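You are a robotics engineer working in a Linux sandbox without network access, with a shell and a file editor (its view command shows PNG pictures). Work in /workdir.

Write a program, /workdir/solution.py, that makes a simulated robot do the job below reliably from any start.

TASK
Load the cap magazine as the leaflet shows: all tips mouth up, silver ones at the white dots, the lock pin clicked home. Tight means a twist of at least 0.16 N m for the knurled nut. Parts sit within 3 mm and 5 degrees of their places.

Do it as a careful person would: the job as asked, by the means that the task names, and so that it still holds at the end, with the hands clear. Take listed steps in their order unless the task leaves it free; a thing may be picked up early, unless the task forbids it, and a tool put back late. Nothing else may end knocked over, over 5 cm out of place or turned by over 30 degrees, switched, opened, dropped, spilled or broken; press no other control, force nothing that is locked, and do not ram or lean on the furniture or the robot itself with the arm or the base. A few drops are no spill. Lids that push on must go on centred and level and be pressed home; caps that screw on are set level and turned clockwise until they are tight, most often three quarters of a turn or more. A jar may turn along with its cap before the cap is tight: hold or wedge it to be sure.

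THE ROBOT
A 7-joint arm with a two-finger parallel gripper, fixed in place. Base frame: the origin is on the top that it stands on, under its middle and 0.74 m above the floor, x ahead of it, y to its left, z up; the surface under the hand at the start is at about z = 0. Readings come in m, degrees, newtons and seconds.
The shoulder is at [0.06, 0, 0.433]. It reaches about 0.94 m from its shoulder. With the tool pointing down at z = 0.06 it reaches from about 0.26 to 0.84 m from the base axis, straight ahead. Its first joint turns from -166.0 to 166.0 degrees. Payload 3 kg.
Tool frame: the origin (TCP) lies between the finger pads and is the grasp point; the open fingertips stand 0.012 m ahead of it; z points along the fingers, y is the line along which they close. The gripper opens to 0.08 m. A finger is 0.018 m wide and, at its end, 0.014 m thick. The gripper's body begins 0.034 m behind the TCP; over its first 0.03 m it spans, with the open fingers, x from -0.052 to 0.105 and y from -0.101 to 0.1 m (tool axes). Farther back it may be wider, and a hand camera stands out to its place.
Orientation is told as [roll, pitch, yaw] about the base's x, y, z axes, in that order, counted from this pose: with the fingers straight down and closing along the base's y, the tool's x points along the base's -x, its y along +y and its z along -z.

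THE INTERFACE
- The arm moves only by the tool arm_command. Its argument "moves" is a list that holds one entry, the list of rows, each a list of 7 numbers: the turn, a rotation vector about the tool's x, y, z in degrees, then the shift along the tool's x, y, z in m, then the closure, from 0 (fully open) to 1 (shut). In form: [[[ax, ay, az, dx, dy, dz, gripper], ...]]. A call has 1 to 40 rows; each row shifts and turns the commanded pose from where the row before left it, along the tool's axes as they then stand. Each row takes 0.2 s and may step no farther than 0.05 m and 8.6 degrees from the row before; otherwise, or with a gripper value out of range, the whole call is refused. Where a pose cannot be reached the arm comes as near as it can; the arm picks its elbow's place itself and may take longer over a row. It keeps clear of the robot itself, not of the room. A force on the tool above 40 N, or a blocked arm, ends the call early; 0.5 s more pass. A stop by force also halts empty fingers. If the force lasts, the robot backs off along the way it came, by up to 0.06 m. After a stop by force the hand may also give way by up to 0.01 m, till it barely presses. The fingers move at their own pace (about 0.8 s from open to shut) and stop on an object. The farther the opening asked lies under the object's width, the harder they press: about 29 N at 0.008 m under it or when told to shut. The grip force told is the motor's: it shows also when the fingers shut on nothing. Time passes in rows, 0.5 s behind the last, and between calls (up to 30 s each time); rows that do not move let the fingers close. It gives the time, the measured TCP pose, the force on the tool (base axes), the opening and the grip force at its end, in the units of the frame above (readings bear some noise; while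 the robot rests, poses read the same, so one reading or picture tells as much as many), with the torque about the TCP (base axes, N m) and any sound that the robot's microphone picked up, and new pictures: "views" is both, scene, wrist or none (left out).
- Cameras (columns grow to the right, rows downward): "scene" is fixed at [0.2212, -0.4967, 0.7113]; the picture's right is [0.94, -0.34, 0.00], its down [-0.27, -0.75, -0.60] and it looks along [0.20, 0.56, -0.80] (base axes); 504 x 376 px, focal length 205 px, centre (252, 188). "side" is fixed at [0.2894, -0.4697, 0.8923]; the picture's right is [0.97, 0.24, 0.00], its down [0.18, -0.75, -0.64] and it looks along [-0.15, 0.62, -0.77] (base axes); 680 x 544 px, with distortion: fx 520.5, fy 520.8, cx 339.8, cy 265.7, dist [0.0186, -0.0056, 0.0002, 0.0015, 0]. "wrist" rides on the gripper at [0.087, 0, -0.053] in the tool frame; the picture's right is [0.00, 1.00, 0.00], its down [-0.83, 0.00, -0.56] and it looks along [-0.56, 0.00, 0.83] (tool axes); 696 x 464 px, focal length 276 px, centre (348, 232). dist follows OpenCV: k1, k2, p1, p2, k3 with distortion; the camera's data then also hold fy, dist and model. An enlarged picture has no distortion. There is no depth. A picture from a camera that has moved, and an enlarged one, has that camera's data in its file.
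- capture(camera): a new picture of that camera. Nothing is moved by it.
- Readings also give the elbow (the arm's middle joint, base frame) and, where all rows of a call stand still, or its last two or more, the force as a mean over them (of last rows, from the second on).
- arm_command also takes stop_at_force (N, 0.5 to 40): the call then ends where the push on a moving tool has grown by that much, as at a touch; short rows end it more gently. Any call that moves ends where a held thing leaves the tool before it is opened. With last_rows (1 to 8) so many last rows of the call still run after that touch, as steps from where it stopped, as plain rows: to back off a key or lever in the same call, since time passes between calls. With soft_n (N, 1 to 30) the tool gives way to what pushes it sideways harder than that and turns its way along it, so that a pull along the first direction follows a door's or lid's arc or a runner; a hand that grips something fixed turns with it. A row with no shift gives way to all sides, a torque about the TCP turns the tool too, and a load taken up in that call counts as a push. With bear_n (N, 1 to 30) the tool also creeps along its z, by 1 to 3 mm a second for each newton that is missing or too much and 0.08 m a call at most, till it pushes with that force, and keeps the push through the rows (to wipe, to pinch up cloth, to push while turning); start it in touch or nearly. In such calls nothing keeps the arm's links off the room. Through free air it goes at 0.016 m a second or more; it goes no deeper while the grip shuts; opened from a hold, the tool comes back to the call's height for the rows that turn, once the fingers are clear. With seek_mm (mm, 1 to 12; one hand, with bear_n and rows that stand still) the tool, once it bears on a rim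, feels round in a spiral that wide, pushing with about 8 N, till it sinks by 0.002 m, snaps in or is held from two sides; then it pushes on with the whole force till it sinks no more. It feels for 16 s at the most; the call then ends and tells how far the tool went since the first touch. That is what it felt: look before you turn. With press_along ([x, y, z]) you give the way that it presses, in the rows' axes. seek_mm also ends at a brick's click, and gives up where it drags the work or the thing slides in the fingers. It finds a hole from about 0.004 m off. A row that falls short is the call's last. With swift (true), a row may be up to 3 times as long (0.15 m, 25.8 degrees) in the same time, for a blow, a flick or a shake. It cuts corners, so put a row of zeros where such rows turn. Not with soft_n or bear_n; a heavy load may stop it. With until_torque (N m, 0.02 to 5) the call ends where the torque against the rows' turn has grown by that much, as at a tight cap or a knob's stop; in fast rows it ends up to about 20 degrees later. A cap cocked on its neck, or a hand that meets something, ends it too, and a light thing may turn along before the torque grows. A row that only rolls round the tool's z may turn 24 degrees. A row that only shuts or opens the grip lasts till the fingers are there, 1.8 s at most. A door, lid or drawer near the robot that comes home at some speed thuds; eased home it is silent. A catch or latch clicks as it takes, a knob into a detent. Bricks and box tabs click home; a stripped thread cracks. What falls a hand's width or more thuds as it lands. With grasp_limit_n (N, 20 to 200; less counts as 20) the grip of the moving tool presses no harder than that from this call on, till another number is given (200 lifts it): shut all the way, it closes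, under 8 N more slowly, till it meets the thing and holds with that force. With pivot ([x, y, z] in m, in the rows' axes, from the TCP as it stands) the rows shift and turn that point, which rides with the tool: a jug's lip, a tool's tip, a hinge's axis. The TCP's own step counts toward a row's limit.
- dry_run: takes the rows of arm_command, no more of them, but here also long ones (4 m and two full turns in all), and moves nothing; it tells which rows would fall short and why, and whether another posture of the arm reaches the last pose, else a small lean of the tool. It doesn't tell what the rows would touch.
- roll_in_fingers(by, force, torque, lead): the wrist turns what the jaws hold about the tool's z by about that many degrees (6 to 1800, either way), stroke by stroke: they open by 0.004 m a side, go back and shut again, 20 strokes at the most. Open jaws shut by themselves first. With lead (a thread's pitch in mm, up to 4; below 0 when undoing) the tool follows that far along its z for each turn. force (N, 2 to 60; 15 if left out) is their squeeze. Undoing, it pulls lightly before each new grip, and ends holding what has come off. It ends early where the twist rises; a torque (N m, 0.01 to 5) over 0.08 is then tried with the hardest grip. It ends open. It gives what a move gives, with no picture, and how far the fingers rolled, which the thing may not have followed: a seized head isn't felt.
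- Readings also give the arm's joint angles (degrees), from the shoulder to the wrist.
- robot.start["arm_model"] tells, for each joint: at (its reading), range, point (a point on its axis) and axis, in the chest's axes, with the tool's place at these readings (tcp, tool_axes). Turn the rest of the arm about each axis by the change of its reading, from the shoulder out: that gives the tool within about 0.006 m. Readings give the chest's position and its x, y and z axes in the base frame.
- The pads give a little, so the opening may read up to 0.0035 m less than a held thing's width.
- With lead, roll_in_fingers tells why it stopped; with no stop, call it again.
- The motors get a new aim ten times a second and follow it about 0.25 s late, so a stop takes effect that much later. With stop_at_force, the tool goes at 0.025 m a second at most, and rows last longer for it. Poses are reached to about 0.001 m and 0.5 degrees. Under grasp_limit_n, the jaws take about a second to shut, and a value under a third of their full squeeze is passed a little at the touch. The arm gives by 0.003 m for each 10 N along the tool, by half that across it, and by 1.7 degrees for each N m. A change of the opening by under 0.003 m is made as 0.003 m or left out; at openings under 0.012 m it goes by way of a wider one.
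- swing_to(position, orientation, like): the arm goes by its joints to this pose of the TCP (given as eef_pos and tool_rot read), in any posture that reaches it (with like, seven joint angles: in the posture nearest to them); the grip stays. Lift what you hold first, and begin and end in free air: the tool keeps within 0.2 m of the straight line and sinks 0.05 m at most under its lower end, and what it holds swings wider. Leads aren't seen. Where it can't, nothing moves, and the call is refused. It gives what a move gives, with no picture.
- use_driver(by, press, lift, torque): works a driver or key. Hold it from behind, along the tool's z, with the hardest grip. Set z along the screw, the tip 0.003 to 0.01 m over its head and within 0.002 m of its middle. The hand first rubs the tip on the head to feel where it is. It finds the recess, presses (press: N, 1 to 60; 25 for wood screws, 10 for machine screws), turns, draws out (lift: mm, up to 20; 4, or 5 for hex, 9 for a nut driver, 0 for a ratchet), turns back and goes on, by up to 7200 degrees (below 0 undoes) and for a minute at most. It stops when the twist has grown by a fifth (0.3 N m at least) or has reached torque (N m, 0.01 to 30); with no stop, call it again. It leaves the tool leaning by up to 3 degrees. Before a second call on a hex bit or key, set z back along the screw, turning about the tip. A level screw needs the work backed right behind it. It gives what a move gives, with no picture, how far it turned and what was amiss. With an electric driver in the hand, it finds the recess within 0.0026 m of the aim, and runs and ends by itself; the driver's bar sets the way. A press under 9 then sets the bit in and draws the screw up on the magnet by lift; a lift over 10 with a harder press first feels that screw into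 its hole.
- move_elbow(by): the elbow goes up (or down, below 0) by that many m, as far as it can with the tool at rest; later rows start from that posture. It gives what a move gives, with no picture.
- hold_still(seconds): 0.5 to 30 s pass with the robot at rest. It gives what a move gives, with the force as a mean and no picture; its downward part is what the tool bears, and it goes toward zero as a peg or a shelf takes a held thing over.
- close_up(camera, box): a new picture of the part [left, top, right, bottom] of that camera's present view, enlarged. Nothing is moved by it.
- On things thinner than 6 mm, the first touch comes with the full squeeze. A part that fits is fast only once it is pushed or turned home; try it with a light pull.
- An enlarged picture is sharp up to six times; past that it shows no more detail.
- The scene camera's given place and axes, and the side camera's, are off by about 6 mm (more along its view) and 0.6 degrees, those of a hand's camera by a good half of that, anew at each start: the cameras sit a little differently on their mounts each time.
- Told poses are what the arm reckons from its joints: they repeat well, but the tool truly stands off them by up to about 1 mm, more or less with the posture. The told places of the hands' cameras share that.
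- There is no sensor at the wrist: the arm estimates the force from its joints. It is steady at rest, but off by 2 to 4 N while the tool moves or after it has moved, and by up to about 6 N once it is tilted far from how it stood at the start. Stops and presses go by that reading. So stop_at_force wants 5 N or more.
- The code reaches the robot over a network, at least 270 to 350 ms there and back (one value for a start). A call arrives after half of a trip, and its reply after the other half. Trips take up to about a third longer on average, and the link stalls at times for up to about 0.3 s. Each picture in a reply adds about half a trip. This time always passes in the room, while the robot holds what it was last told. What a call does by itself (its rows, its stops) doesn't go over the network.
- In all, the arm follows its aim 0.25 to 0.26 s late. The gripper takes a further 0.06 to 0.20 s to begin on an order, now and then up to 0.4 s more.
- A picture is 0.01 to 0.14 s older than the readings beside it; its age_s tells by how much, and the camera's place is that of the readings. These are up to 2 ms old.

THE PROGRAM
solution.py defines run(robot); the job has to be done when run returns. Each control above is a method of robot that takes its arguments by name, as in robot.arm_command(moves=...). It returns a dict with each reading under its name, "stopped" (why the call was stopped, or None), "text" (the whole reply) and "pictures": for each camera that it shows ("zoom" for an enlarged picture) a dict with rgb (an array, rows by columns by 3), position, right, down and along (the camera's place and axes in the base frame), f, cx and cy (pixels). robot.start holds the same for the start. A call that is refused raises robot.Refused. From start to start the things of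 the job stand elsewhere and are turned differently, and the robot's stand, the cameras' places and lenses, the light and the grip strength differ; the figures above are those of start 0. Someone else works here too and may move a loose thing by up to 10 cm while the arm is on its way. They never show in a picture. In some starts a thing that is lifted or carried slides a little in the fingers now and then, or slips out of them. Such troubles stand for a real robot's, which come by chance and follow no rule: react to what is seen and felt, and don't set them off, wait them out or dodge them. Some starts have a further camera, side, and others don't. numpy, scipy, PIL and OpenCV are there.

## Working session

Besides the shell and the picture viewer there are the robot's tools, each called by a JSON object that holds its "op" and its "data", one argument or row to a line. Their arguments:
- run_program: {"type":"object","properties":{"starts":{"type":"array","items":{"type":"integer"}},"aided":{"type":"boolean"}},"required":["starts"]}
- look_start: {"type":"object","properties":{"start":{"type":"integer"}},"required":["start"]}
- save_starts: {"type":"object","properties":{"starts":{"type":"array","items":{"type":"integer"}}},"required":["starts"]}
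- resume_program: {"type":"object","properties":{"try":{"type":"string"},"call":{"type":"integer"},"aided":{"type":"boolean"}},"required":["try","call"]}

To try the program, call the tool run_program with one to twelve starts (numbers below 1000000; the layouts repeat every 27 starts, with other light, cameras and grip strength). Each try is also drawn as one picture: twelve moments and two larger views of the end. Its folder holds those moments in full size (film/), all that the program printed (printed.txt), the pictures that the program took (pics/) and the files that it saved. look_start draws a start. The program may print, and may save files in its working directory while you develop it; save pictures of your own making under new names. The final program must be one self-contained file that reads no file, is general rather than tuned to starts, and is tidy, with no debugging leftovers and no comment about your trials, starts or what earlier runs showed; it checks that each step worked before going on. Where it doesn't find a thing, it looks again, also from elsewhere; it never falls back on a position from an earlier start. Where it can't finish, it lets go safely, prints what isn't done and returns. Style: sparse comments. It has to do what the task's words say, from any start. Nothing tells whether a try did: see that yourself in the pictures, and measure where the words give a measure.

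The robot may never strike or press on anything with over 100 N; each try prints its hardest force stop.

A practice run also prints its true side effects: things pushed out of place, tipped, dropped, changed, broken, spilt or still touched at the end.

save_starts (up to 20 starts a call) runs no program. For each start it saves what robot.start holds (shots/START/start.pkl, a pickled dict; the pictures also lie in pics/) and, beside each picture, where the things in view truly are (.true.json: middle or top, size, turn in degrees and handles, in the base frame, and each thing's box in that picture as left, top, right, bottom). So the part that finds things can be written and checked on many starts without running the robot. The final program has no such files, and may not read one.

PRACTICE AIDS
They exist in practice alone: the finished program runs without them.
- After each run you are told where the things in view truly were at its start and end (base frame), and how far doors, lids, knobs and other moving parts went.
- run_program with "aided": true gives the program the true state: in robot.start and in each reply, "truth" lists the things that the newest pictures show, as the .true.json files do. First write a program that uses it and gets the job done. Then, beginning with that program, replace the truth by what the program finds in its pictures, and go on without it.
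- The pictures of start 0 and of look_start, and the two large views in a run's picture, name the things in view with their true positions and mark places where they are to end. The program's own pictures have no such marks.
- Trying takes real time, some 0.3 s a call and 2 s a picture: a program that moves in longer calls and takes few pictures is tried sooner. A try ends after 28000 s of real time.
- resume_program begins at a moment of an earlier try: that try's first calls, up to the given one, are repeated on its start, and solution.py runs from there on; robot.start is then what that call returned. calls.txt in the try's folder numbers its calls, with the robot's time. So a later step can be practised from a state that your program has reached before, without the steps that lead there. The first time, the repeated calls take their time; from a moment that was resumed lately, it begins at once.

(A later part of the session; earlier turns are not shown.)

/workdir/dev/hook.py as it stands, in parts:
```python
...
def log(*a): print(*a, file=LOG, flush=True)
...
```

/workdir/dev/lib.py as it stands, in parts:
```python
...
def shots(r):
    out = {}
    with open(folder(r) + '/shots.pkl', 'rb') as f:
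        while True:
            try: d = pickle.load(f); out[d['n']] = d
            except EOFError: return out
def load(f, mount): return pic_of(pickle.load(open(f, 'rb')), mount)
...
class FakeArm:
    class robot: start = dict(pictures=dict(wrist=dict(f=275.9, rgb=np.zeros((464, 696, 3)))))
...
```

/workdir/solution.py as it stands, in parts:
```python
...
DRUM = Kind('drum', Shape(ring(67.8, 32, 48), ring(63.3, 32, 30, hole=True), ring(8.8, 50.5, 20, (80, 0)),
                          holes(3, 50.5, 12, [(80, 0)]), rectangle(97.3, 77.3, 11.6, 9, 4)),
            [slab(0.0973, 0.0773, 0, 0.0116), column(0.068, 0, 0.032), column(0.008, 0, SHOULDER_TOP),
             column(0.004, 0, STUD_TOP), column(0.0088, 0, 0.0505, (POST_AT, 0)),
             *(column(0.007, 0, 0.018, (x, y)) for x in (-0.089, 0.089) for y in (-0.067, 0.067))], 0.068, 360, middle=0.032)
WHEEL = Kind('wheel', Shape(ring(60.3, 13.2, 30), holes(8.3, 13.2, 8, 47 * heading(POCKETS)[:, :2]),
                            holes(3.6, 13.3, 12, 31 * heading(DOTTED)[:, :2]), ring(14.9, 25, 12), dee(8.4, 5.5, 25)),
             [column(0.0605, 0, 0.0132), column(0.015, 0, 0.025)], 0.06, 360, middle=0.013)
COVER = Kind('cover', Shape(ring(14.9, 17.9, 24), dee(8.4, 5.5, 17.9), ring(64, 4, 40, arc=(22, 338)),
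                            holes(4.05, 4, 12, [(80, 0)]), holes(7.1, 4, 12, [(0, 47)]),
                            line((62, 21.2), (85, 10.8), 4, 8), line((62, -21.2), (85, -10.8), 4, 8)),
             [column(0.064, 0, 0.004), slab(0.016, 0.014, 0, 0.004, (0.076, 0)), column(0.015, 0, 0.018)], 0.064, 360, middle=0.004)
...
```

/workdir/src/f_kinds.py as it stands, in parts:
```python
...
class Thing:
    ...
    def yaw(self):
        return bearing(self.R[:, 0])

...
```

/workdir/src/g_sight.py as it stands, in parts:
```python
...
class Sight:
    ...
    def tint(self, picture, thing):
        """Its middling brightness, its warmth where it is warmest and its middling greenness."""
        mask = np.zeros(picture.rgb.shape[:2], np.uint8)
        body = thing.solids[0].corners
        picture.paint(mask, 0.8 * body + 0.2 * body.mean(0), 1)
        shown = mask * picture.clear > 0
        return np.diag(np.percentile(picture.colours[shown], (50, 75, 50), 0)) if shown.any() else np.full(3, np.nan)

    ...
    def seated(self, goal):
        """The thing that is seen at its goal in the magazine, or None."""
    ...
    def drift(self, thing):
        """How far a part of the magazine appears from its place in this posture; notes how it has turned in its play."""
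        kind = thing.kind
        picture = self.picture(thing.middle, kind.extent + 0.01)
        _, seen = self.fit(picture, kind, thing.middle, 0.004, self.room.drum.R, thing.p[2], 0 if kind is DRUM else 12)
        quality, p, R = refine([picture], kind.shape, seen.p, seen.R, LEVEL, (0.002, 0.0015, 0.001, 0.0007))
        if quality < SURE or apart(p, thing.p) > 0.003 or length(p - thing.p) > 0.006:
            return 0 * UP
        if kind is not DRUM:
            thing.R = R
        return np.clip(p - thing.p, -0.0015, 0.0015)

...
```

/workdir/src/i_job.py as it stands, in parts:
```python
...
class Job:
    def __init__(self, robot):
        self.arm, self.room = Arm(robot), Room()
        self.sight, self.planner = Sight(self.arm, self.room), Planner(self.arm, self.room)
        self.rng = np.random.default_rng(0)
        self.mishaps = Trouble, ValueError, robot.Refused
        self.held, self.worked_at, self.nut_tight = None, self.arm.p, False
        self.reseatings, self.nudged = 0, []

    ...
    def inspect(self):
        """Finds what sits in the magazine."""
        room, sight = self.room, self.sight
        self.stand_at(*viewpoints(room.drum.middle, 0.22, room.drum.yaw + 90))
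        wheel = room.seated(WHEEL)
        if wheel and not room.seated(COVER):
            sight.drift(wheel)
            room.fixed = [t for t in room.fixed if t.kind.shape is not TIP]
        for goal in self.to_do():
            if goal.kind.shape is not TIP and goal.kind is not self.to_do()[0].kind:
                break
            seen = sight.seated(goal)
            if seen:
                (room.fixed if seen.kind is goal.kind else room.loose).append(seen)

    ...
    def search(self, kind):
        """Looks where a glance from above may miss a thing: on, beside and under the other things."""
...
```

```bash
cd /workdir && grep -n "pin\|TROUBLE\|drift\|cover" runs/061_start135/log.txt | tail -70 | cut -c1-230
```

```text
393:  fit[509] cover pitch0 q0.75 [275.2, 199.8, 51.0] yaw-90.3 tint [ 0.32  0.44 -0.  ] | pocket wheel d0.3 yaw-88.0 tilt0 z0.026
402:drift[533] t775.9 real390 cover[275.3, 199.7, 51.0]
403:  fit[534] cover pitch0 q0.80 [275.3, 199.6, 51.0] yaw-90.2 tint [ 0.21  0.48 -0.02] | pocket wheel d0.5 yaw-88.0 tilt0 z0.026
416:install[546] t791.9 real397 pin[275.3, 119.7, 55.0]
419:drift[550] t797.1 real398 cover[275.3, 199.7, 51.0]
420:  fit[551] cover pitch0 q0.57 [275.5, 199.6, 51.0] yaw-90.3 tint [ 0.16  0.44 -0.01] | pocket wheel d0.6 yaw-88.0 tilt0 z0.026
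447:take[626] t1063.7 real494 pin[374.7, 43.7, 8.0] 
448:grasp[626] t1063.7 real494 pin[374.7, 43.7, 8.0] 
450:  fit[632] pin pitch90 q0.76 [374.2, 44.1, 8.0] yaw155.0 tint [-0.58  1.95 -0.63] | lock pin d9.7 yaw65.0 tilt90 z-0.004
451:  hold[646] pin moved [-2.5, 0.3, 4.5] turned [ -0.  -14.2  -0. ] now [2.8, 0.3, 15.7] q0.27/0.62 gap 14.4
452:set_down[646] t1094.0 real503 pin[275.3, 119.7, 55.0]
453:  hold[648] pin moved [-0.4, -0.0, 0.4] turned [-0.   3.6  0. ] now [2.4, 0.2, 16.2] q0.49/0.49 gap 14.4
455:  hold[655] pin moved [-2.1, 0.2, 1.0] turned [ 0.  -5.1  0. ] now [0.3, 0.5, 17.2] q0.51/0.58 gap 14.4
457:  TROUBLE in install[666]: the pin needs another grip
458:install[666] t1129.4 real522 pin[275.3, 119.7, 55.0]
459:take[666] t1129.4 real522 pin[550.3, -25.3, 8.0] 
460:grasp[666] t1129.4 real522 pin[550.3, -25.3, 8.0] 
462:  fit[671] pin pitch90 q0.82 [552.2, -20.8, 8.0] yaw-119.7 tint [-0.55  1.72 -0.58] | lock pin d10.1 yaw150.0 tilt90 z-0.003
463:  hold[680] pin moved [0.1, -0.3, 0.5] turned [ 0.  -0.8 -0. ] now [-1.2, -0.3, 10.1] q0.81/0.79 gap 14.7
465:drift[686] t1159.6 real534 cover[275.3, 199.7, 51.0]
466:  fit[687] cover pitch0 q0.40 [276.3, 198.4, 51.0] yaw-86.6 tint [ 0.29  0.48 -0.  ] | pocket wheel d2.1 yaw-88.0 tilt0 z0.026
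468:  hold[690] pin moved [0.0, 0.1, 0.0] turned [-0.   0.2 -0. ] now [-1.2, -0.2, 10.1] q0.83/0.83 gap 14.7
476:  TROUBLE in install[701]: the pin does not go into the post
479:  hold[704] pin moved [0.2, -0.1, -0.2] turned [ 0.  -1.2  0. ] now [-0.9, -0.3, 9.9] q0.80/0.80 gap 14.7
481:  hold[710] pin moved [-0.1, -0.0, 0.0] turned [-0.  1.  0.] now [-1.1, -0.4, 9.9] q0.79/0.79 gap 14.7
484:seated[720] t1227.9 real577 pin[275.3, 119.7, 55.0]
485:  fit[721] pin pitch0 q0.34 [275.5, 124.1, 55.0] yaw-90.0 tint [ 0.3   0.91 -0.16] | copper tip d32.8 yaw21.0 tilt0 z0.026
492:  fit[725] pin block pitch0 q0.30 [277.3, 546.0, 0.0] yaw-4.0 tint [-0.43  0.41 -0.03] | copper tip block d18.6 yaw-94.0 tilt0 z0.0
502:  fit[730] square block pitch0 q0.77 [259.8, -120.8, 0.0] yaw-0.0 tint [-0.34  0.38 -0.04] | pin block d156.8 yaw-75.0 tilt0 z0.0
503:  fit[730] pin block pitch0 q0.30 [267.3, -132.1, 0.0] yaw-0.0 tint [-0.34  0.38 -0.04] | pin block d161.1 yaw-75.0 tilt0 z0.0
506:  fit[731] pin block pitch0 q0.96 [361.2, -1.6, 0.0] yaw15.0 tint [-0.39  0.37 -0.03] | pin block d0.6 yaw-75.0 tilt0 z0.0
507:  -> pin block
509:  fit[732] silver tip pitch0 q0.23 [532.3, -25.4, 0.0] yaw0.0 tint [-0.47  1.61 -0.5 ] | lock pin d19.7 yaw110.0 tilt90 z-0.004
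510:  fit[732] silver tip pitch90 q0.57 [530.9, -32.6, 8.0] yaw16.3 tint [-0.49  1.69 -0.58] | lock pin d9.5 yaw110.0 tilt90 z-0.004
511:  fit[732] pin pitch90 q0.80 [551.1, -26.2, 8.0] yaw-160.2 tint [-0.45  1.7  -0.58] | lock pin d10.3 yaw110.0 tilt90 z-0.004
512:  -> pin
519:search[736] t1245.1 real588 pin
520:install[736] t1245.1 real588 pin[275.3, 119.7, 55.0]
521:take[736] t1245.1 real589 pin[551.1, -26.2, 8.0] 
522:grasp[736] t1245.1 real589 pin[551.1, -26.2, 8.0] 
524:  fit[742] pin pitch90 q0.79 [550.8, -25.8, 8.0] yaw-159.4 tint [-0.41  1.8  -0.57] | lock pin d10.4 yaw110.0 tilt90 z-0.004
525:  hold[755] pin moved [-0.0, -0.1, 0.3] turned [ 0.   0.2 -0. ] now [-0.6, -0.1, 9.8] q0.82/0.82 gap 14.7
527:drift[759] t1283.7 real601 cover[275.3, 199.7, 51.0]
528:  fit[760] cover pitch0 q0.25 [278.3, 196.4, 51.0] yaw-92.4 tint [ 0.19  0.5  -0.01] | pocket wheel d4.9 yaw-88.0 tilt0 z0.026
530:  hold[763] pin moved [0.1, 0.1, -0.0] turned [-0.  -0.3 -0. ] now [-0.6, -0.0, 9.8] q0.75/0.75 gap 14.7
538:  TROUBLE in install[779]: the pin does not go into the post
541:  hold[782] pin moved [0.2, -0.0, -0.1] turned [-0.  -0.9  0. ] now [-0.4, -0.0, 9.7] q0.75/0.75 gap 14.7
543:  hold[788] pin moved [-0.1, 0.3, -0.0] turned [ 0.  1. -0.] now [-0.5, 0.3, 9.7] q0.77/0.77 gap 14.7
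546:seated[798] t1356.8 real638 pin[275.3, 119.7, 55.0]
547:  fit[799] pin pitch0 q0.37 [274.3, 124.1, 55.0] yaw-90.0 tint [ 0.3   0.9  -0.15] | copper tip d32.4 yaw21.0 tilt0 z0.026
554:  fit[803] pin block pitch0 q0.30 [277.2, 546.0, 0.0] yaw-4.2 tint [-0.41  0.4  -0.03] | copper tip block d18.6 yaw-94.0 tilt0 z0.0
564:  fit[808] square block pitch0 q0.77 [259.9, -120.3, 0.0] yaw-0.1 tint [-0.34  0.38 -0.04] | pin block d156.4 yaw-75.0 tilt0 z0.0
565:  fit[808] pin block pitch0 q0.30 [267.4, -131.5, 0.0] yaw0.0 tint [-0.33  0.38 -0.04] | pin block d160.6 yaw-75.0 tilt0 z0.0
568:  fit[809] pin block pitch0 q0.96 [361.3, -1.2, 0.0] yaw15.1 tint [-0.39  0.36 -0.03] | pin block d0.3 yaw-75.0 tilt0 z0.0
569:  -> pin block
571:  fit[810] silver tip pitch0 q0.28 [518.8, -41.1, 0.0] yaw0.0 tint [-0.4   1.69 -0.52] | lock pin d12.3 yaw10.0 tilt90 z-0.004
572:  fit[810] silver tip pitch90 q0.62 [521.8, -28.8, 8.0] yaw-79.5 tint [-0.45  1.71 -0.59] | lock pin d9.6 yaw10.0 tilt90 z-0.004
573:  fit[810] pin pitch90 q0.81 [525.6, -50.8, 8.0] yaw99.8 tint [-0.41  1.72 -0.6 ] | lock pin d9.3 yaw10.0 tilt90 z-0.004
574:  -> pin
581:search[814] t1375.5 real650 pin
582:install[814] t1375.5 real650 pin[275.3, 119.7, 55.0]
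583:take[814] t1375.5 real651 pin[525.6, -50.8, 8.0] 
584:grasp[814] t1375.5 real651 pin[525.6, -50.8, 8.0] 
586:  fit[819] pin pitch90 q0.79 [525.4, -50.8, 8.0] yaw99.3 tint [-0.73  1.82 -0.62] | lock pin d9.3 yaw10.0 tilt90 z-0.004
587:  hold[833] pin moved [0.0, -0.2, -0.4] turned [-0.  -0.2  0. ] now [-1.1, -0.2, 8.5] q0.63/0.63 gap 14.7
589:drift[838] t1412.8 real664 cover[275.3, 199.7, 51.0]
590:  fit[839] cover pitch0 q0.57 [274.3, 200.3, 51.0] yaw-89.8 tint [ 0.19  0.48 -0.01] | pocket wheel d0.7 yaw-88.0 tilt0 z0.026
592:  hold[842] pin moved [-0.1, 0.1, 0.1] turned [0.  0.6 0. ] now [-1.2, -0.1, 8.6] q0.75/0.75 gap 14.7
598:seated[856] t1437.6 real677 pin[274.7, 120.1, 55.3]
599:  fit[857] pin pitch0 q0.87 [275.2, 119.6, 55.3] yaw-90.0 tint [-0.45  1.48 -0.47] | lock pin d0.5 yaw36.0 tilt0 z0.035
```

```bash
cd /workdir && python3 - <<'E'
import glob,re
import numpy as np
for name in ('wheel','drum'):
  rows=[]
  for f in sorted(glob.glob('runs/05[0-9]_*/log.txt')+glob.glob('runs/06*_*/log.txt')):
    L=open(f).read().split('\n')
    for i,l in enumerate(L):
        if l.startswith('drift[') and name in l:
            blk=L[i:i+4]
            fit=[b for b in blk if 'fit[' in b]; res=[b for b in blk if '->' in b]
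            if fit and res:
                m=re.search(r'q([\d.]+) .*? yaw(-?[\d.]+) tint.*?\| (.*?) d([\d.]+) yaw(-?[\d.]+)',fit[0])
                if m:
                    q2=float(re.search(r'q([\d.]+)',res[0])[1])
                    rows.append((q2,float(m[1]),(float(m[2])-float(m[5])+45)%90-45,m[3],f.split('/')[1],res[0].strip()))
  rows.sort()
  for r in rows[:12]: print(r)
  q=np.array([r[0] for r in rows]); print(name,len(rows),np.histogram(q,[0,.48,.55,.6,.7,1])[0])
E
grep -h "magazine cover\|cover" runs/061_start135/*.txt | head -5 | cut -c1-200; ls runs/061_start135
```

```text
(0.12, 0.11, -0.6999999999999886, 'pocket wheel', '060_start122', '-> [0.0, 0.0, 0.0] q0.12')
(0.13, 0.14, -0.30000000000001137, 'pocket wheel', '060_start129', '-> [0.0, 0.0, 0.0] q0.13')
(0.21, 0.2, 0.5999999999999943, 'pocket wheel', '060_start125', '-> [0.0, 0.0, 0.0] q0.21')
(0.24, 0.17, -1.3000000000000114, 'pocket wheel', '060_start130', '-> [0.0, 0.0, 0.0] q0.24')
(0.3, 0.29, -0.19999999999998863, 'pocket wheel', '061_start138', '-> [0.0, 0.0, 0.0] q0.30')
(0.36, 0.36, 0.19999999999998863, 'pocket wheel', '053_start119', '-> [0.0, 0.0, 0.0] q0.36')
(0.38, 0.38, 0.29999999999999716, 'pocket wheel', '060_start131', '-> [0.0, 0.0, 0.0] q0.38')
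(0.38, 0.38, 0.4000000000000057, 'pocket wheel', '053_start110', '-> [0.0, 0.0, 0.0] q0.38')
(0.39, 0.38, -0.29999999999999716, 'pocket wheel', '061_start137', '-> [0.0, 0.0, 0.0] q0.39')
(0.39, 0.39, 0.0, 'pocket wheel', '061_start133', '-> [0.0, 0.0, 0.0] q0.39')
(0.4, 0.41, 0.0, 'pocket wheel', '061_start135', '-> [0.0, 0.0, 0.0] q0.40')
(0.41, 0.39, 0.19999999999998863, 'pocket wheel', '060_start127', '-> [0.0, 0.0, 0.0] q0.41')
wheel 583 [ 28  15   9  89 442]
(0.32, 0.31, -0.30000000000001137, 'pocket wheel', '053_start118', '-> [0.0, 0.0, 0.0] q0.32')
(0.32, 0.31, -0.20000000000000284, 'pocket wheel', '061_start141', '-> [0.0, 0.0, 0.0] q0.32')
(0.33, 0.34, 0.09999999999999432, 'pocket wheel', '061_start138', '-> [0.0, 0.0, 0.0] q0.33')
(0.35, 0.34, -0.19999999999998863, 'pocket wheel', '053_start111', '-> [0.0, 0.0, 0.0] q0.35')
(0.36, 0.35, -0.09999999999999432, 'pocket wheel', '061_start135', '-> [0.0, 0.0, 0.0] q0.36')
(0.36, 0.36, -0.4000000000000057, 'pocket wheel', '053_start108', '-> [0.0, 0.0, 0.0] q0.36')
(0.36, 0.36, 0.4000000000000057, 'pocket wheel', '060_start124', '-> [0.0, 0.0, 0.0] q0.36')
(0.36, 0.37, -0.29999999999999716, 'pocket wheel', '053_start114', '-> [0.0, 0.0, 0.0] q0.36')
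(0.38, 0.38, 0.30000000000001137, 'pocket wheel', '060_start122', '-> [0.0, 0.0, 0.0] q0.38')
(0.38, 0.38, 0.30000000000001137, 'pocket wheel', '060_start127', '-> [0.0, 0.0, 0.0] q0.38')
(0.38, 0.39, 0.0, 'pocket wheel', '060_start120', '-> [0.0, 0.0, 0.0] q0.38')
(0.39, 0.4, -0.20000000000000284, 'pocket wheel', '060_start123', '-> [0.0, 0.0, 0.0] q0.39')
drum 36 [15  7 10  3  1]
  fit[33] cover pitch0 q0.47 [130.8, 302.2, 0.0] yaw-44.3 tint [-0.76  0.43 -0.04] | pocket wheel d4.0 yaw-45.0 tilt0 z0.0
  fit[34] cover pitch0 q0.19 [264.8, 509.0, 0.0] yaw-91.9 tint [-0.4   0.41 -0.04] | copper tip d3.1 yaw-94.0 tilt0 z0.004
  fit[42] cover pitch0 q0.97 [250.3, 9.4, 0.0] yaw-160.0 tint [ 0.15  0.31 -0.02] | drum cover d14.0 yaw-160.0 tilt0 z0.0
  fit[42] square block pitch0 q0.10 [231.7, 31.4, 0.0] yaw-6.1 tint [ 0.14  0.31 -0.02] | drum cover d26.9 yaw-160.0 tilt0 z0.0
  -> cover
calls.txt
film
film.png
log.txt
pics
printed.txt
room.pkl
shots.pkl
solution.py
```

```bash
cd /workdir && sed -n 416,447p runs/061_start135/log.txt | cut -c1-260; grep -n "TROUBLE\|refuses" runs/061_start141/log.txt | cut -c1-300; grep -n "TROUBLE" runs/061_start138/log.txt | cut -c1-200
```

```text
install[546] t791.9 real397 pin[275.3, 119.7, 55.0]
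tighten[546] t791.9 real397
  come[547] to [275.3, 199.7, 88.5] yaw-160 tilt0 cost18 way [0.0, 0.0, 20.0] q [   4.   13.   22.  166.  -64.    5. -110.]
drift[550] t797.1 real398 cover[275.3, 199.7, 51.0]
  fit[551] cover pitch0 q0.57 [275.5, 199.6, 51.0] yaw-90.3 tint [ 0.16  0.44 -0.01] | pocket wheel d0.6 yaw-88.0 tilt0 z0.026
  -> [0.5, 0.0, 0.4] q0.58
  posture is [ 10.2  18.7  14.1 161.  -83.    4.3 -93.3]
nut_height[552] t799.6 real399 [275.8, 199.7, 69.4]
  -> 0.008099466879586778 q0.65
roll[557] t806.1 real402 
  [558] t847.8 [275.3, 199.7, 95.1] F [-1.4, -2.7, -1.0] gap 47.1 fingers rolled: 600.0 | strokes: 5
  -> False
nut_height[560] t850.7 real416 [275.8, 199.7, 69.4]
  -> 0.0054547453802145235 q0.72
roll[570] t861.5 real419 
  [571] t902.6 [275.3, 199.8, 92.1] F [1.6, -3.3, 0.0] gap 46.0 fingers rolled: 600.0 | strokes: 5
  -> False
nut_height[573] t905.5 real434 [275.8, 199.7, 69.4]
  -> 0.002762970168232584 q0.76
roll[583] t916.3 real437 
  [584] t957.1 [275.5, 200.0, 88.5] F [-0.6, -1.9, -0.4] gap 47.3 fingers rolled: 600.0 | strokes: 4
  -> False
nut_height[586] t960.1 real452 [275.8, 199.7, 69.4]
  -> 0.0006322235996315956 q0.80
roll[591] t965.4 real453 
  [592] t1019.0 [275.9, 199.9, 87.0] F [-0.6, -2.5, -0.5] gap 46.5 fingers rolled: 364.0 | strokes: 6 | stopped: the twist at the wrist rose to the torque asked for
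  -> True
nut_height[594] t1021.9 real474 [275.8, 199.7, 69.4]
  -> 0.00038688023159701157 q0.64
holds_twist[604] t1033.1 real479
  -> True
take[626] t1063.7 real494 pin[374.7, 43.7, 8.0] 
176:  dry run refuses would fall short: row 5 (row 5: the arm would meet the robot's body; short by 0.003 m and 0.0 degrees; another posture of the arm reaches the last pose)
177:  TROUBLE in grasp[214]: the arm does not reach that pose
178:  TROUBLE in take[214]: the arm does not reach that pose
179:  TROUBLE in install[214]: the arm does not reach that pose
184:  dry run refuses would fall short: row 5 (row 5: the arm would meet the robot's body; short by 0.004 m and 0.0 degrees; another posture of the arm reaches the last pose)
185:  TROUBLE in grasp[217]: the arm does not reach that pose
186:  TROUBLE in take[217]: the arm does not reach that pose
187:  TROUBLE in install[217]: the arm does not reach that pose
192:  dry run refuses would fall short: row 5 (row 5: the arm would meet the robot's body; short by 0.007 m and 0.0 degrees; another posture of the arm reaches the last pose)
193:  TROUBLE in grasp[219]: the arm does not reach that pose
194:  TROUBLE in take[219]: the arm does not reach that pose
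195:  TROUBLE in install[219]: the arm does not reach that pose
200:  dry run refuses would fall short: row 5 (row 5: the arm would meet the robot's body; short by 0.004 m and 0.0 degrees; another posture of the arm reaches the last pose)
201:  TROUBLE in grasp[221]: the arm does not reach that pose
202:  TROUBLE in take[221]: the arm does not reach that pose
203:  TROUBLE in install[221]: the arm does not reach that pose
208:  dry run refuses would fall short: row 5 (row 5: the arm would meet the robot's body; short by 0.008 m and 0.0 degrees; another posture of the arm reaches the last pose)
209:  TROUBLE in grasp[223]: the arm does not reach that pose
210:  TROUBLE in take[223]: the arm does not reach that pose
211:  TROUBLE in install[223]: the arm does not reach that pose
428:  TROUBLE in install[555]: the arm was stopped on its way
587:  TROUBLE in install[776]: the pin needs another grip
597:  TROUBLE in install[796]: the arm was stopped on its way
670:  TROUBLE in install[883]: the pin needs another grip
200:  TROUBLE in take[223]: the silver tip slipped out of the fingers
201:  TROUBLE in install[223]: the silver tip slipped out of the fingers
356:  TROUBLE in grasp[275]: the silver tip is no longer where it was
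357:  TROUBLE in take[275]: the silver tip is no longer where it was
358:  TROUBLE in install[275]: the silver tip is no longer where it was
635:  TROUBLE in grasp[527]: the copper tip was not gripped well
636:  TROUBLE in take[527]: the copper tip was not gripped well
637:  TROUBLE in install[527]: the copper tip was not gripped well
809:  TROUBLE in install[647]: no copper tip can be taken
969:  TROUBLE in set_down[731]: the copper tip has to be found again
970:  TROUBLE in install[731]: the copper tip has to be found again
```

```bash
cd /workdir && python3 - <<'E'
import pickle
f=open('runs/061_start135/shots.pkl','rb'); last=None
while True:
    try: s=pickle.load(f)
    except EOFError: break
    for t in s['truth'] or []:
        if t['name']=='pin block':
            k=(tuple(round(x,3) for x in t['centre'][:2]),t['yaw'])
            if k!=last: print(s['n'],k); last=k
            seen=s['n']
        if t['name']=='lock pin' and s['n']<700: print('    pin',s['n'],t['centre'],t['yaw'],t['tilt'])
E
sed -n 447,457p runs/061_start135/log.txt | cut -c1-250; grep -n "stopped on its way" -B6 runs/061_start141/log.txt | cut -c1-300
```

```text
    pin 4 [0.375, 0.044, 0.008] 65.0 90
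    pin 5 [0.375, 0.044, 0.008] 65.0 90
    pin 8 [0.375, 0.044, 0.008] 65.0 90
    pin 9 [0.375, 0.044, 0.008] 65.0 90
    pin 12 [0.375, 0.044, 0.008] 65.0 90
12 ((0.369, 0.01), -75.0)
    pin 15 [0.375, 0.044, 0.008] 65.0 90
    pin 18 [0.375, 0.044, 0.008] 65.0 90
    pin 22 [0.375, 0.044, 0.008] 65.0 90
    pin 25 [0.375, 0.044, 0.008] 65.0 90
    pin 28 [0.375, 0.044, 0.008] 65.0 90
    pin 32 [0.375, 0.044, 0.008] 65.0 90
    pin 33 [0.375, 0.044, 0.008] 65.0 90
    pin 34 [0.375, 0.044, 0.008] 65.0 90
    pin 35 [0.375, 0.044, 0.008] 65.0 90
    pin 36 [0.375, 0.044, 0.008] 65.0 90
    pin 37 [0.375, 0.044, 0.008] 65.0 90
    pin 38 [0.375, 0.044, 0.008] 65.0 90
    pin 41 [0.375, 0.044, 0.008] 65.0 90
    pin 42 [0.375, 0.044, 0.008] 65.0 90
    pin 43 [0.375, 0.044, 0.008] 65.0 90
    pin 44 [0.375, 0.044, 0.008] 65.0 90
    pin 45 [0.375, 0.044, 0.008] 65.0 90
    pin 46 [0.375, 0.044, 0.008] 65.0 90
    pin 47 [0.375, 0.044, 0.008] 65.0 90
    pin 48 [0.375, 0.044, 0.008] 65.0 90
    pin 49 [0.375, 0.044, 0.008] 65.0 90
    pin 52 [0.375, 0.044, 0.008] 65.0 90
    pin 53 [0.375, 0.044, 0.008] 65.0 90
    pin 54 [0.375, 0.044, 0.008] 65.0 90
    pin 60 [0.375, 0.044, 0.008] 65.0 90
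    pin 74 [0.375, 0.044, 0.008] 65.0 90
    pin 80 [0.375, 0.044, 0.008] 65.0 90
    pin 83 [0.375, 0.044, 0.008] 65.0 90
    pin 92 [0.375, 0.044, 0.008] 65.0 90
    pin 99 [0.375, 0.044, 0.008] 65.0 90
    pin 110 [0.375, 0.044, 0.008] 65.0 90
    pin 115 [0.375, 0.044, 0.008] 65.0 90
    pin 118 [0.375, 0.044, 0.008] 65.0 90
    pin 130 [0.375, 0.044, 0.008] 65.0 90
    pin 137 [0.375, 0.044, 0.008] 65.0 90
    pin 150 [0.375, 0.044, 0.008] 65.0 90
    pin 154 [0.375, 0.044, 0.008] 65.0 90
    pin 157 [0.375, 0.044, 0.008] 65.0 90
    pin 164 [0.375, 0.044, 0.008] 65.0 90
    pin 170 [0.375, 0.044, 0.008] 65.0 90
    pin 172 [0.375, 0.044, 0.008] 65.0 90
    pin 181 [0.375, 0.044, 0.008] 65.0 90
    pin 185 [0.375, 0.044, 0.008] 65.0 90
    pin 188 [0.375, 0.044, 0.008] 65.0 90
    pin 200 [0.375, 0.044, 0.008] 65.0 90
    pin 207 [0.375, 0.044, 0.008] 65.0 90
    pin 209 [0.375, 0.044, 0.008] 65.0 90
    pin 223 [0.375, 0.044, 0.008] 65.0 90
    pin 228 [0.375, 0.044, 0.008] 65.0 90
    pin 231 [0.375, 0.044, 0.008] 65.0 90
    pin 238 [0.375, 0.044, 0.008] 65.0 90
    pin 242 [0.375, 0.044, 0.008] 65.0 90
    pin 243 [0.375, 0.044, 0.008] 65.0 90
    pin 244 [0.375, 0.044, 0.008] 65.0 90
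    pin 245 [0.375, 0.044, 0.008] 65.0 90
    pin 246 [0.375, 0.044, 0.008] 65.0 90
    pin 247 [0.375, 0.044, 0.008] 65.0 90
    pin 248 [0.375, 0.044, 0.008] 65.0 90
    pin 249 [0.375, 0.044, 0.008] 65.0 90
    pin 250 [0.375, 0.044, 0.008] 65.0 90
    pin 251 [0.375, 0.044, 0.008] 65.0 90
    pin 252 [0.375, 0.044, 0.008] 65.0 90
    pin 257 [0.375, 0.044, 0.008] 65.0 90
    pin 271 [0.375, 0.044, 0.008] 65.0 90
    pin 275 [0.375, 0.044, 0.008] 65.0 90
    pin 278 [0.375, 0.044, 0.008] 65.0 90
    pin 289 [0.375, 0.044, 0.008] 65.0 90
    pin 295 [0.375, 0.044, 0.008] 65.0 90
    pin 304 [0.375, 0.044, 0.008] 65.0 90
    pin 308 [0.375, 0.044, 0.008] 65.0 90
    pin 311 [0.375, 0.044, 0.008] 65.0 90
    pin 322 [0.375, 0.044, 0.008] 65.0 90
    pin 328 [0.375, 0.044, 0.008] 65.0 90
    pin 337 [0.375, 0.044, 0.008] 65.0 90
    pin 341 [0.375, 0.044, 0.008] 65.0 90
    pin 344 [0.375, 0.044, 0.008] 65.0 90
    pin 351 [0.375, 0.044, 0.008] 65.0 90
    pin 357 [0.375, 0.044, 0.008] 65.0 90
    pin 366 [0.375, 0.044, 0.008] 65.0 90
    pin 372 [0.375, 0.044, 0.008] 65.0 90
    pin 375 [0.375, 0.044, 0.008] 65.0 90
    pin 382 [0.375, 0.044, 0.008] 65.0 90
    pin 389 [0.375, 0.044, 0.008] 65.0 90
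    pin 400 [0.375, 0.044, 0.008] 65.0 90
    pin 406 [0.375, 0.044, 0.008] 65.0 90
    pin 409 [0.375, 0.044, 0.008] 65.0 90
    pin 421 [0.375, 0.044, 0.008] 65.0 90
    pin 428 [0.375, 0.044, 0.008] 65.0 90
    pin 442 [0.375, 0.044, 0.008] 65.0 90
    pin 448 [0.375, 0.044, 0.008] 65.0 90
    pin 451 [0.375, 0.044, 0.008] 65.0 90
    pin 458 [0.375, 0.044, 0.008] 65.0 90
    pin 463 [0.375, 0.044, 0.008] 65.0 90
    pin 464 [0.375, 0.044, 0.008] 65.0 90
    pin 465 [0.375, 0.044, 0.008] 65.0 90
    pin 466 [0.375, 0.044, 0.008] 65.0 90
    pin 467 [0.375, 0.044, 0.008] 65.0 90
    pin 468 [0.375, 0.044, 0.008] 65.0 90
    pin 469 [0.375, 0.044, 0.008] 65.0 90
    pin 470 [0.375, 0.044, 0.008] 65.0 90
    pin 471 [0.375, 0.044, 0.008] 65.0 90
    pin 472 [0.375, 0.044, 0.008] 65.0 90
    pin 473 [0.375, 0.044, 0.008] 65.0 90
    pin 474 [0.375, 0.044, 0.008] 65.0 90
    pin 480 [0.375, 0.044, 0.008] 65.0 90
    pin 494 [0.375, 0.044, 0.008] 65.0 90
    pin 499 [0.375, 0.044, 0.008] 65.0 90
    pin 502 [0.375, 0.044, 0.008] 65.0 90
    pin 509 [0.375, 0.044, 0.008] 65.0 90
    pin 516 [0.375, 0.044, 0.008] 65.0 90
    pin 530 [0.375, 0.044, 0.008] 65.0 90
    pin 534 [0.375, 0.044, 0.008] 65.0 90
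    pin 537 [0.375, 0.044, 0.008] 65.0 90
    pin 545 [0.375, 0.044, 0.008] 65.0 90
    pin 551 [0.375, 0.044, 0.008] 65.0 90
    pin 553 [0.375, 0.044, 0.008] 65.0 90
    pin 561 [0.375, 0.044, 0.008] 65.0 90
    pin 574 [0.375, 0.044, 0.008] 65.0 90
    pin 587 [0.375, 0.044, 0.008] 65.0 90
    pin 595 [0.375, 0.044, 0.008] 65.0 90
    pin 632 [0.375, 0.044, 0.008] 65.0 90
    pin 646 [0.374, 0.037, 0.073] 39.0 90
646 ((0.361, -0.001), -75.0)
    pin 648 [0.374, 0.037, 0.073] 39.0 90
    pin 655 [0.552, -0.023, 0.052] 159.0 101
    pin 671 [0.553, -0.02, 0.008] 150.0 90
    pin 680 [0.551, -0.024, 0.073] 150.0 90
    pin 687 [0.275, 0.119, 0.125] 14.0 1
    pin 690 [0.275, 0.119, 0.09] 14.0 1
take[626] t1063.7 real494 pin[374.7, 43.7, 8.0] 
grasp[626] t1063.7 real494 pin[374.7, 43.7, 8.0] 
  come[627] to [359.2, 54.4, 15.9] yaw-230 tilt28 cost208 way [0.0, 0.0, 35.0] q [  12.   24.    1.  155. -115.   28.   -2.]
  fit[632] pin pitch90 q0.76 [374.2, 44.1, 8.0] yaw155.0 tint [-0.58  1.95 -0.63] | lock pin d9.7 yaw65.0 tilt90 z-0.004
  hold[646] pin moved [-2.5, 0.3, 4.5] turned [ -0.  -14.2  -0. ] now [2.8, 0.3, 15.7] q0.27/0.62 gap 14.4
set_down[646] t1094.0 real503 pin[275.3, 119.7, 55.0]
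  hold[648] pin moved [-0.4, -0.0, 0.4] turned [-0.   3.6  0. ] now [2.4, 0.2, 16.2] q0.49/0.49 gap 14.4
  come[648] to [539.6, -43.3, 19.2] yaw-120 tilt38 cost27 way [0.0, 0.0, 35.0] q [-70.  55.  49. 140.   9.   1.  76.]
  hold[655] pin moved [-2.1, 0.2, 1.0] turned [ 0.  -5.1  0. ] now [0.3, 0.5, 17.2] q0.51/0.58 gap 14.4
let_go[663] t1125.0 real521 
  TROUBLE in install[666]: the pin needs another grip
422-grasp[540] t771.4 real416 nut[423.7, 238.8, 0.0] 
423-  come[541] to [423.7, 238.8, 17.8] yaw20 tilt0 cost17 way [0.0, 0.0, 35.0] q [ 33.  30.  -0. 145.   0.   5.  13.]
424-  fit[545] nut pitch0 q0.66 [423.3, 239.3, 0.0] yaw0.0 tint [-0.96  0.43 -0.06] | knurled nut d0.7 yaw167.0 tilt0 z0.0
425-  hold[554] nut moved [-0.2, -0.1, -0.1] turned [-0.  1. -0.] now [0.3, -0.1, 7.3] q0.77/0.77 gap 28.8
426-  come[554] to [275.8, 299.7, 87.3] yaw50 tilt-1 cost12 way [0.0, 0.0, 35.0] q [ 55.  14.  -1. 160.   1.   5.   4.]
427-  [555] t795.4 [279.3, 298.7, 141.9] F [0.1, 0.8, 2.3] gap 0.0 stopped: the held thing left the tool; the commanded pose is now the measured one
428:  TROUBLE in install[555]: the arm was stopped on its way
--
591-  come[777] to [514.2, -35.3, 15.2] yaw-140 tilt46 cost33 way [0.0, 0.0, 35.0] q [-15.  33.   3. 138. 120.  40.  10.]
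592-  fit[781] pin pitch90 q0.80 [527.5, -22.5, 8.0] yaw-139.0 tint [-0.59  1.78 -0.6 ] | lock pin d9.7 yaw-49.0 tilt90 z-0.001
593-  hold[795] pin moved [-0.0, -0.1, -0.0] turned [-0. -0.  0.] now [-1.1, -0.1, 9.3] q0.79/0.79 gap 14.7
594-  come[795] to [282.5, 218.0, 69.9] yaw-190 tilt-44 cost26 way [0.0, 0.0, 35.0] q [  25.   19.    6.  147.   32.   53. -167.]
595-  [796] t1349.2 [498.2, 47.5, 94.9] F [-0.6, 0.8, 1.6] gap 0.0 stopped: the held thing left the tool; the commanded pose is now the measured one
596-  posture is [ -3.1  29.3   4.1 138.6  97.7  31.2 -12.8]
597:  TROUBLE in install[796]: the arm was stopped on its way
```

```bash
cd /workdir && python3 - <<'E'
import pickle,cv2,numpy as np
f=open('runs/061_start135/shots.pkl','rb'); S={}
while True:
    try: s=pickle.load(f)
    except EOFError: break
    S[s['n']]=s
for n in (4,5,12,632,646):
    print(n,[(t['name'],t['centre'],t['yaw'],t['tilt']) for t in S[n]['truth'] if 'pin' in t['name']])
ims=[cv2.imdecode(S[n]['jpg'],1) for n in (5,595,632,646)]
ims=[cv2.resize(i,(696,464)) for i in ims]
cv2.imwrite('tmp/o.png',np.vstack([np.hstack(ims[:2]),np.hstack(ims[2:])]))
E
grep -n "pin block" runs/061_start135/log.txt | head -20 | cut -c1-220
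```

```text
4 [('lock pin', [0.375, 0.044, 0.008], 65.0, 90)]
5 [('lock pin', [0.375, 0.044, 0.008], 65.0, 90)]
12 [('lock pin', [0.375, 0.044, 0.008], 65.0, 90), ('pin block', [0.369, 0.01, 0.011], -75.0, 0)]
632 [('lock pin', [0.375, 0.044, 0.008], 65.0, 90), ('pin block', [0.369, 0.01, 0.011], -75.0, 0)]
646 [('lock pin', [0.374, 0.037, 0.073], 39.0, 90), ('pin block', [0.361, -0.001, 0.011], -75.0, 0)]
26:  fit[34] pin block pitch0 q0.31 [277.4, 545.8, 0.0] yaw-3.9 tint [-0.44  0.44 -0.04] | copper tip d13.0 yaw-94.0 tilt0 z0.004
39:  fit[36] pin block pitch0 q0.12 [217.9, 444.5, 0.0] yaw13.5 tint [-0.06  0.02 -0.01] | copper tip d15.0 yaw34.0 tilt0 z0.0
46:  fit[37] pin block pitch0 q0.10 [225.2, 675.2, 0.0] yaw18.9 tint [-0.08  0.02 -0.  ] | copper tip d15.1 yaw104.0 tilt0 z0.0
53:  fit[38] pin block pitch0 q0.10 [328.8, 636.4, 0.0] yaw0.2 tint [-0.04  0.04 -0.01] | copper tip d15.2 yaw-71.0 tilt0 z0.0
62:  fit[43] pin block pitch0 q0.29 [267.7, -131.9, 0.0] yaw-0.2 tint [-0.34  0.37 -0.04] | silver tip d84.3 yaw5.0 tilt0 z0.0
65:  fit[44] nut pitch0 q0.17 [364.9, 0.1, 0.0] yaw0.0 tint [-0.36  0.38 -0.03] | pin block d10.7 yaw-75.0 tilt0 z0.0
66:  fit[44] pin block pitch0 q0.96 [369.6, 9.2, 0.0] yaw14.5 tint [-0.37  0.38 -0.03] | pin block d1.0 yaw-75.0 tilt0 z0.0
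67:  -> pin block
492:  fit[725] pin block pitch0 q0.30 [277.3, 546.0, 0.0] yaw-4.0 tint [-0.43  0.41 -0.03] | copper tip block d18.6 yaw-94.0 tilt0 z0.0
502:  fit[730] square block pitch0 q0.77 [259.8, -120.8, 0.0] yaw-0.0 tint [-0.34  0.38 -0.04] | pin block d156.8 yaw-75.0 tilt0 z0.0
503:  fit[730] pin block pitch0 q0.30 [267.3, -132.1, 0.0] yaw-0.0 tint [-0.34  0.38 -0.04] | pin block d161.1 yaw-75.0 tilt0 z0.0
506:  fit[731] pin block pitch0 q0.96 [361.2, -1.6, 0.0] yaw15.0 tint [-0.39  0.37 -0.03] | pin block d0.6 yaw-75.0 tilt0 z0.0
507:  -> pin block
554:  fit[803] pin block pitch0 q0.30 [277.2, 546.0, 0.0] yaw-4.2 tint [-0.41  0.4  -0.03] | copper tip block d18.6 yaw-94.0 tilt0 z0.0
564:  fit[808] square block pitch0 q0.77 [259.9, -120.3, 0.0] yaw-0.1 tint [-0.34  0.38 -0.04] | pin block d156.4 yaw-75.0 tilt0 z0.0
565:  fit[808] pin block pitch0 q0.30 [267.4, -131.5, 0.0] yaw0.0 tint [-0.33  0.38 -0.04] | pin block d160.6 yaw-75.0 tilt0 z0.0
568:  fit[809] pin block pitch0 q0.96 [361.3, -1.2, 0.0] yaw15.1 tint [-0.39  0.36 -0.03] | pin block d0.3 yaw-75.0 tilt0 z0.0
569:  -> pin block
```

View /workdir/tmp/o.png

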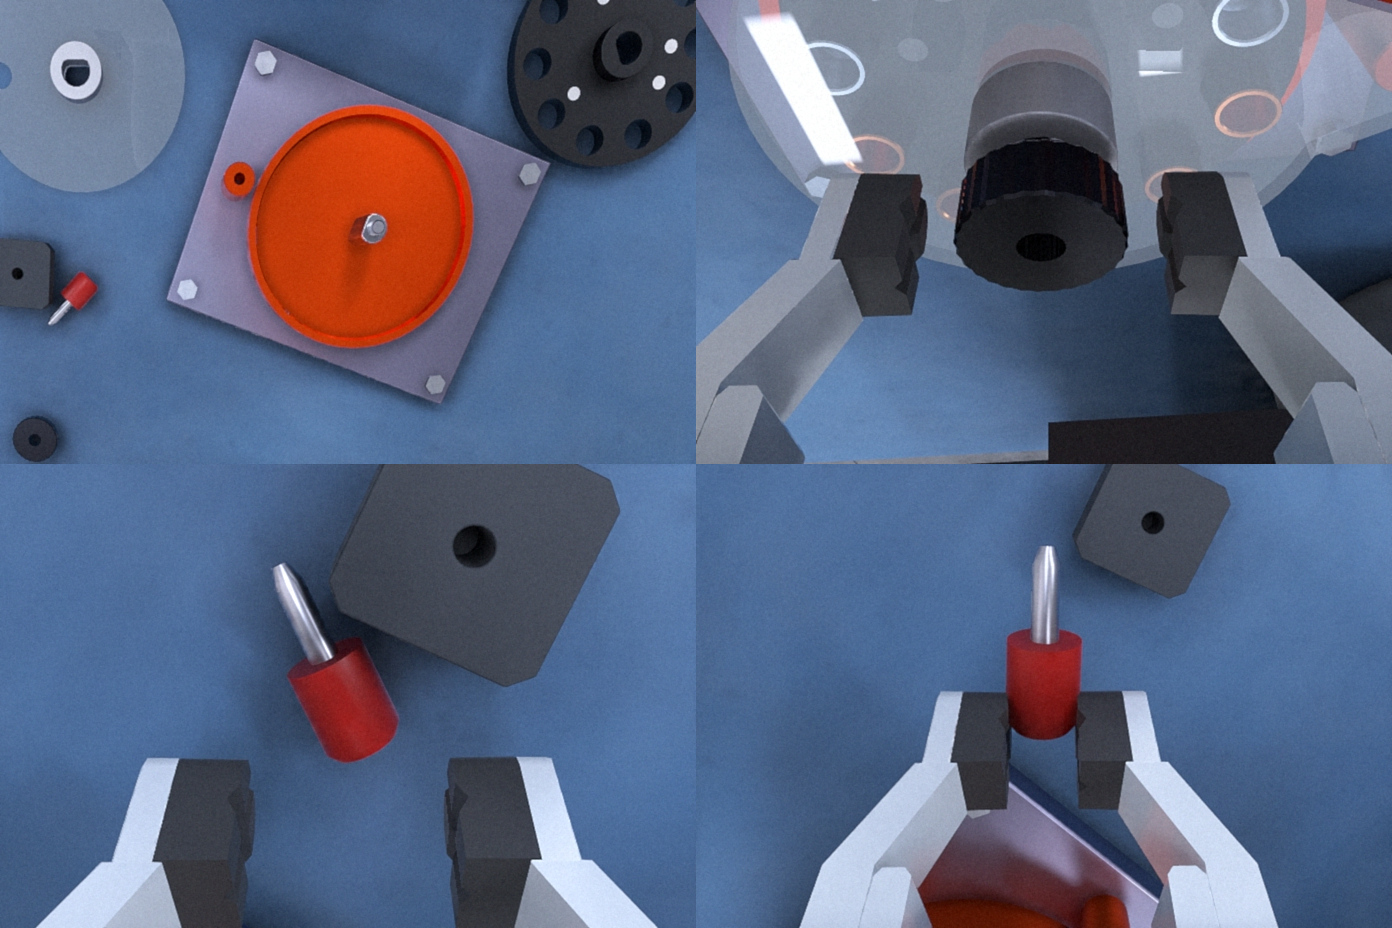

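```bash
cd /workdir && cp -r src src_ctx10 && python3 - <<'E'
import re
def sub(f,a,b):
    s=open(f).read(); assert s.count(a)==1,(f,a,s.count(a)); open(f,'w').write(s.replace(a,b))
sub('src/g_sight.py',"""        if kind is not DRUM:
            thing.R = R
""","""        if kind is not DRUM and quality > 0.55:
            thing.R = R
""")
sub('src/i_job.py',"""        wheel = room.seated(WHEEL)
        if wheel and not room.seated(COVER):
            sight.drift(wheel)
            room.fixed""","""        wheel, cover = room.seated(WHEEL), room.seated(COVER)
        if wheel:
            sight.drift(cover or wheel)
        if not cover:
            room.fixed""")
sub('src/i_job.py',"self.mishaps = Trouble, ValueError, robot.Refused","self.mishaps = Trouble, ValueError, cv2.error, robot.Refused")
E
python3 dev/unused.py; cat src/*.py > solution.py; python3 -m pyflakes solution.py 2>&1 | head; python3 -c "
import ast;ast.parse(open('solution.py').read())"; grep -n "#" solution.py | cut -c1-150; grep -n "open(\|pickle\|truth\|print(" solution.py; awk 'length>140' solution.py | wc -l
```

```text
unused def run
2004 lines; longest 143
python3.13: No module named pyflakes
33:# ---------------------------------------------------------------- geometry
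145:# ---------------------------------------------------------------- the robot's shape and kinematics
156:# Balls (x, y, z, r in mm) on each link, from the shoulder to the hand.
311:# ---------------------------------------------------------------- moving
445:# ---------------------------------------------------------------- pictures
549:# ---------------------------------------------------------------- matching edges
708:# ---------------------------------------------------------------- the things
838:# ---------------------------------------------------------------- finding things
1168:# ---------------------------------------------------------------- choosing poses
1236:# Heights along a thing's axis: where the pads go when it stands and when it lies, and the top that lies under them.
1471:# ---------------------------------------------------------------- the job
1624:    # ------------------------------------------------------------ handling
1822:    # ------------------------------------------------------------ the steps
2002:        print(f'Stopped: {trouble}. Still to be fitted: {", ".join(left)}.', '' if job.nut_tight else 'The nut is not tightened.')
1
```

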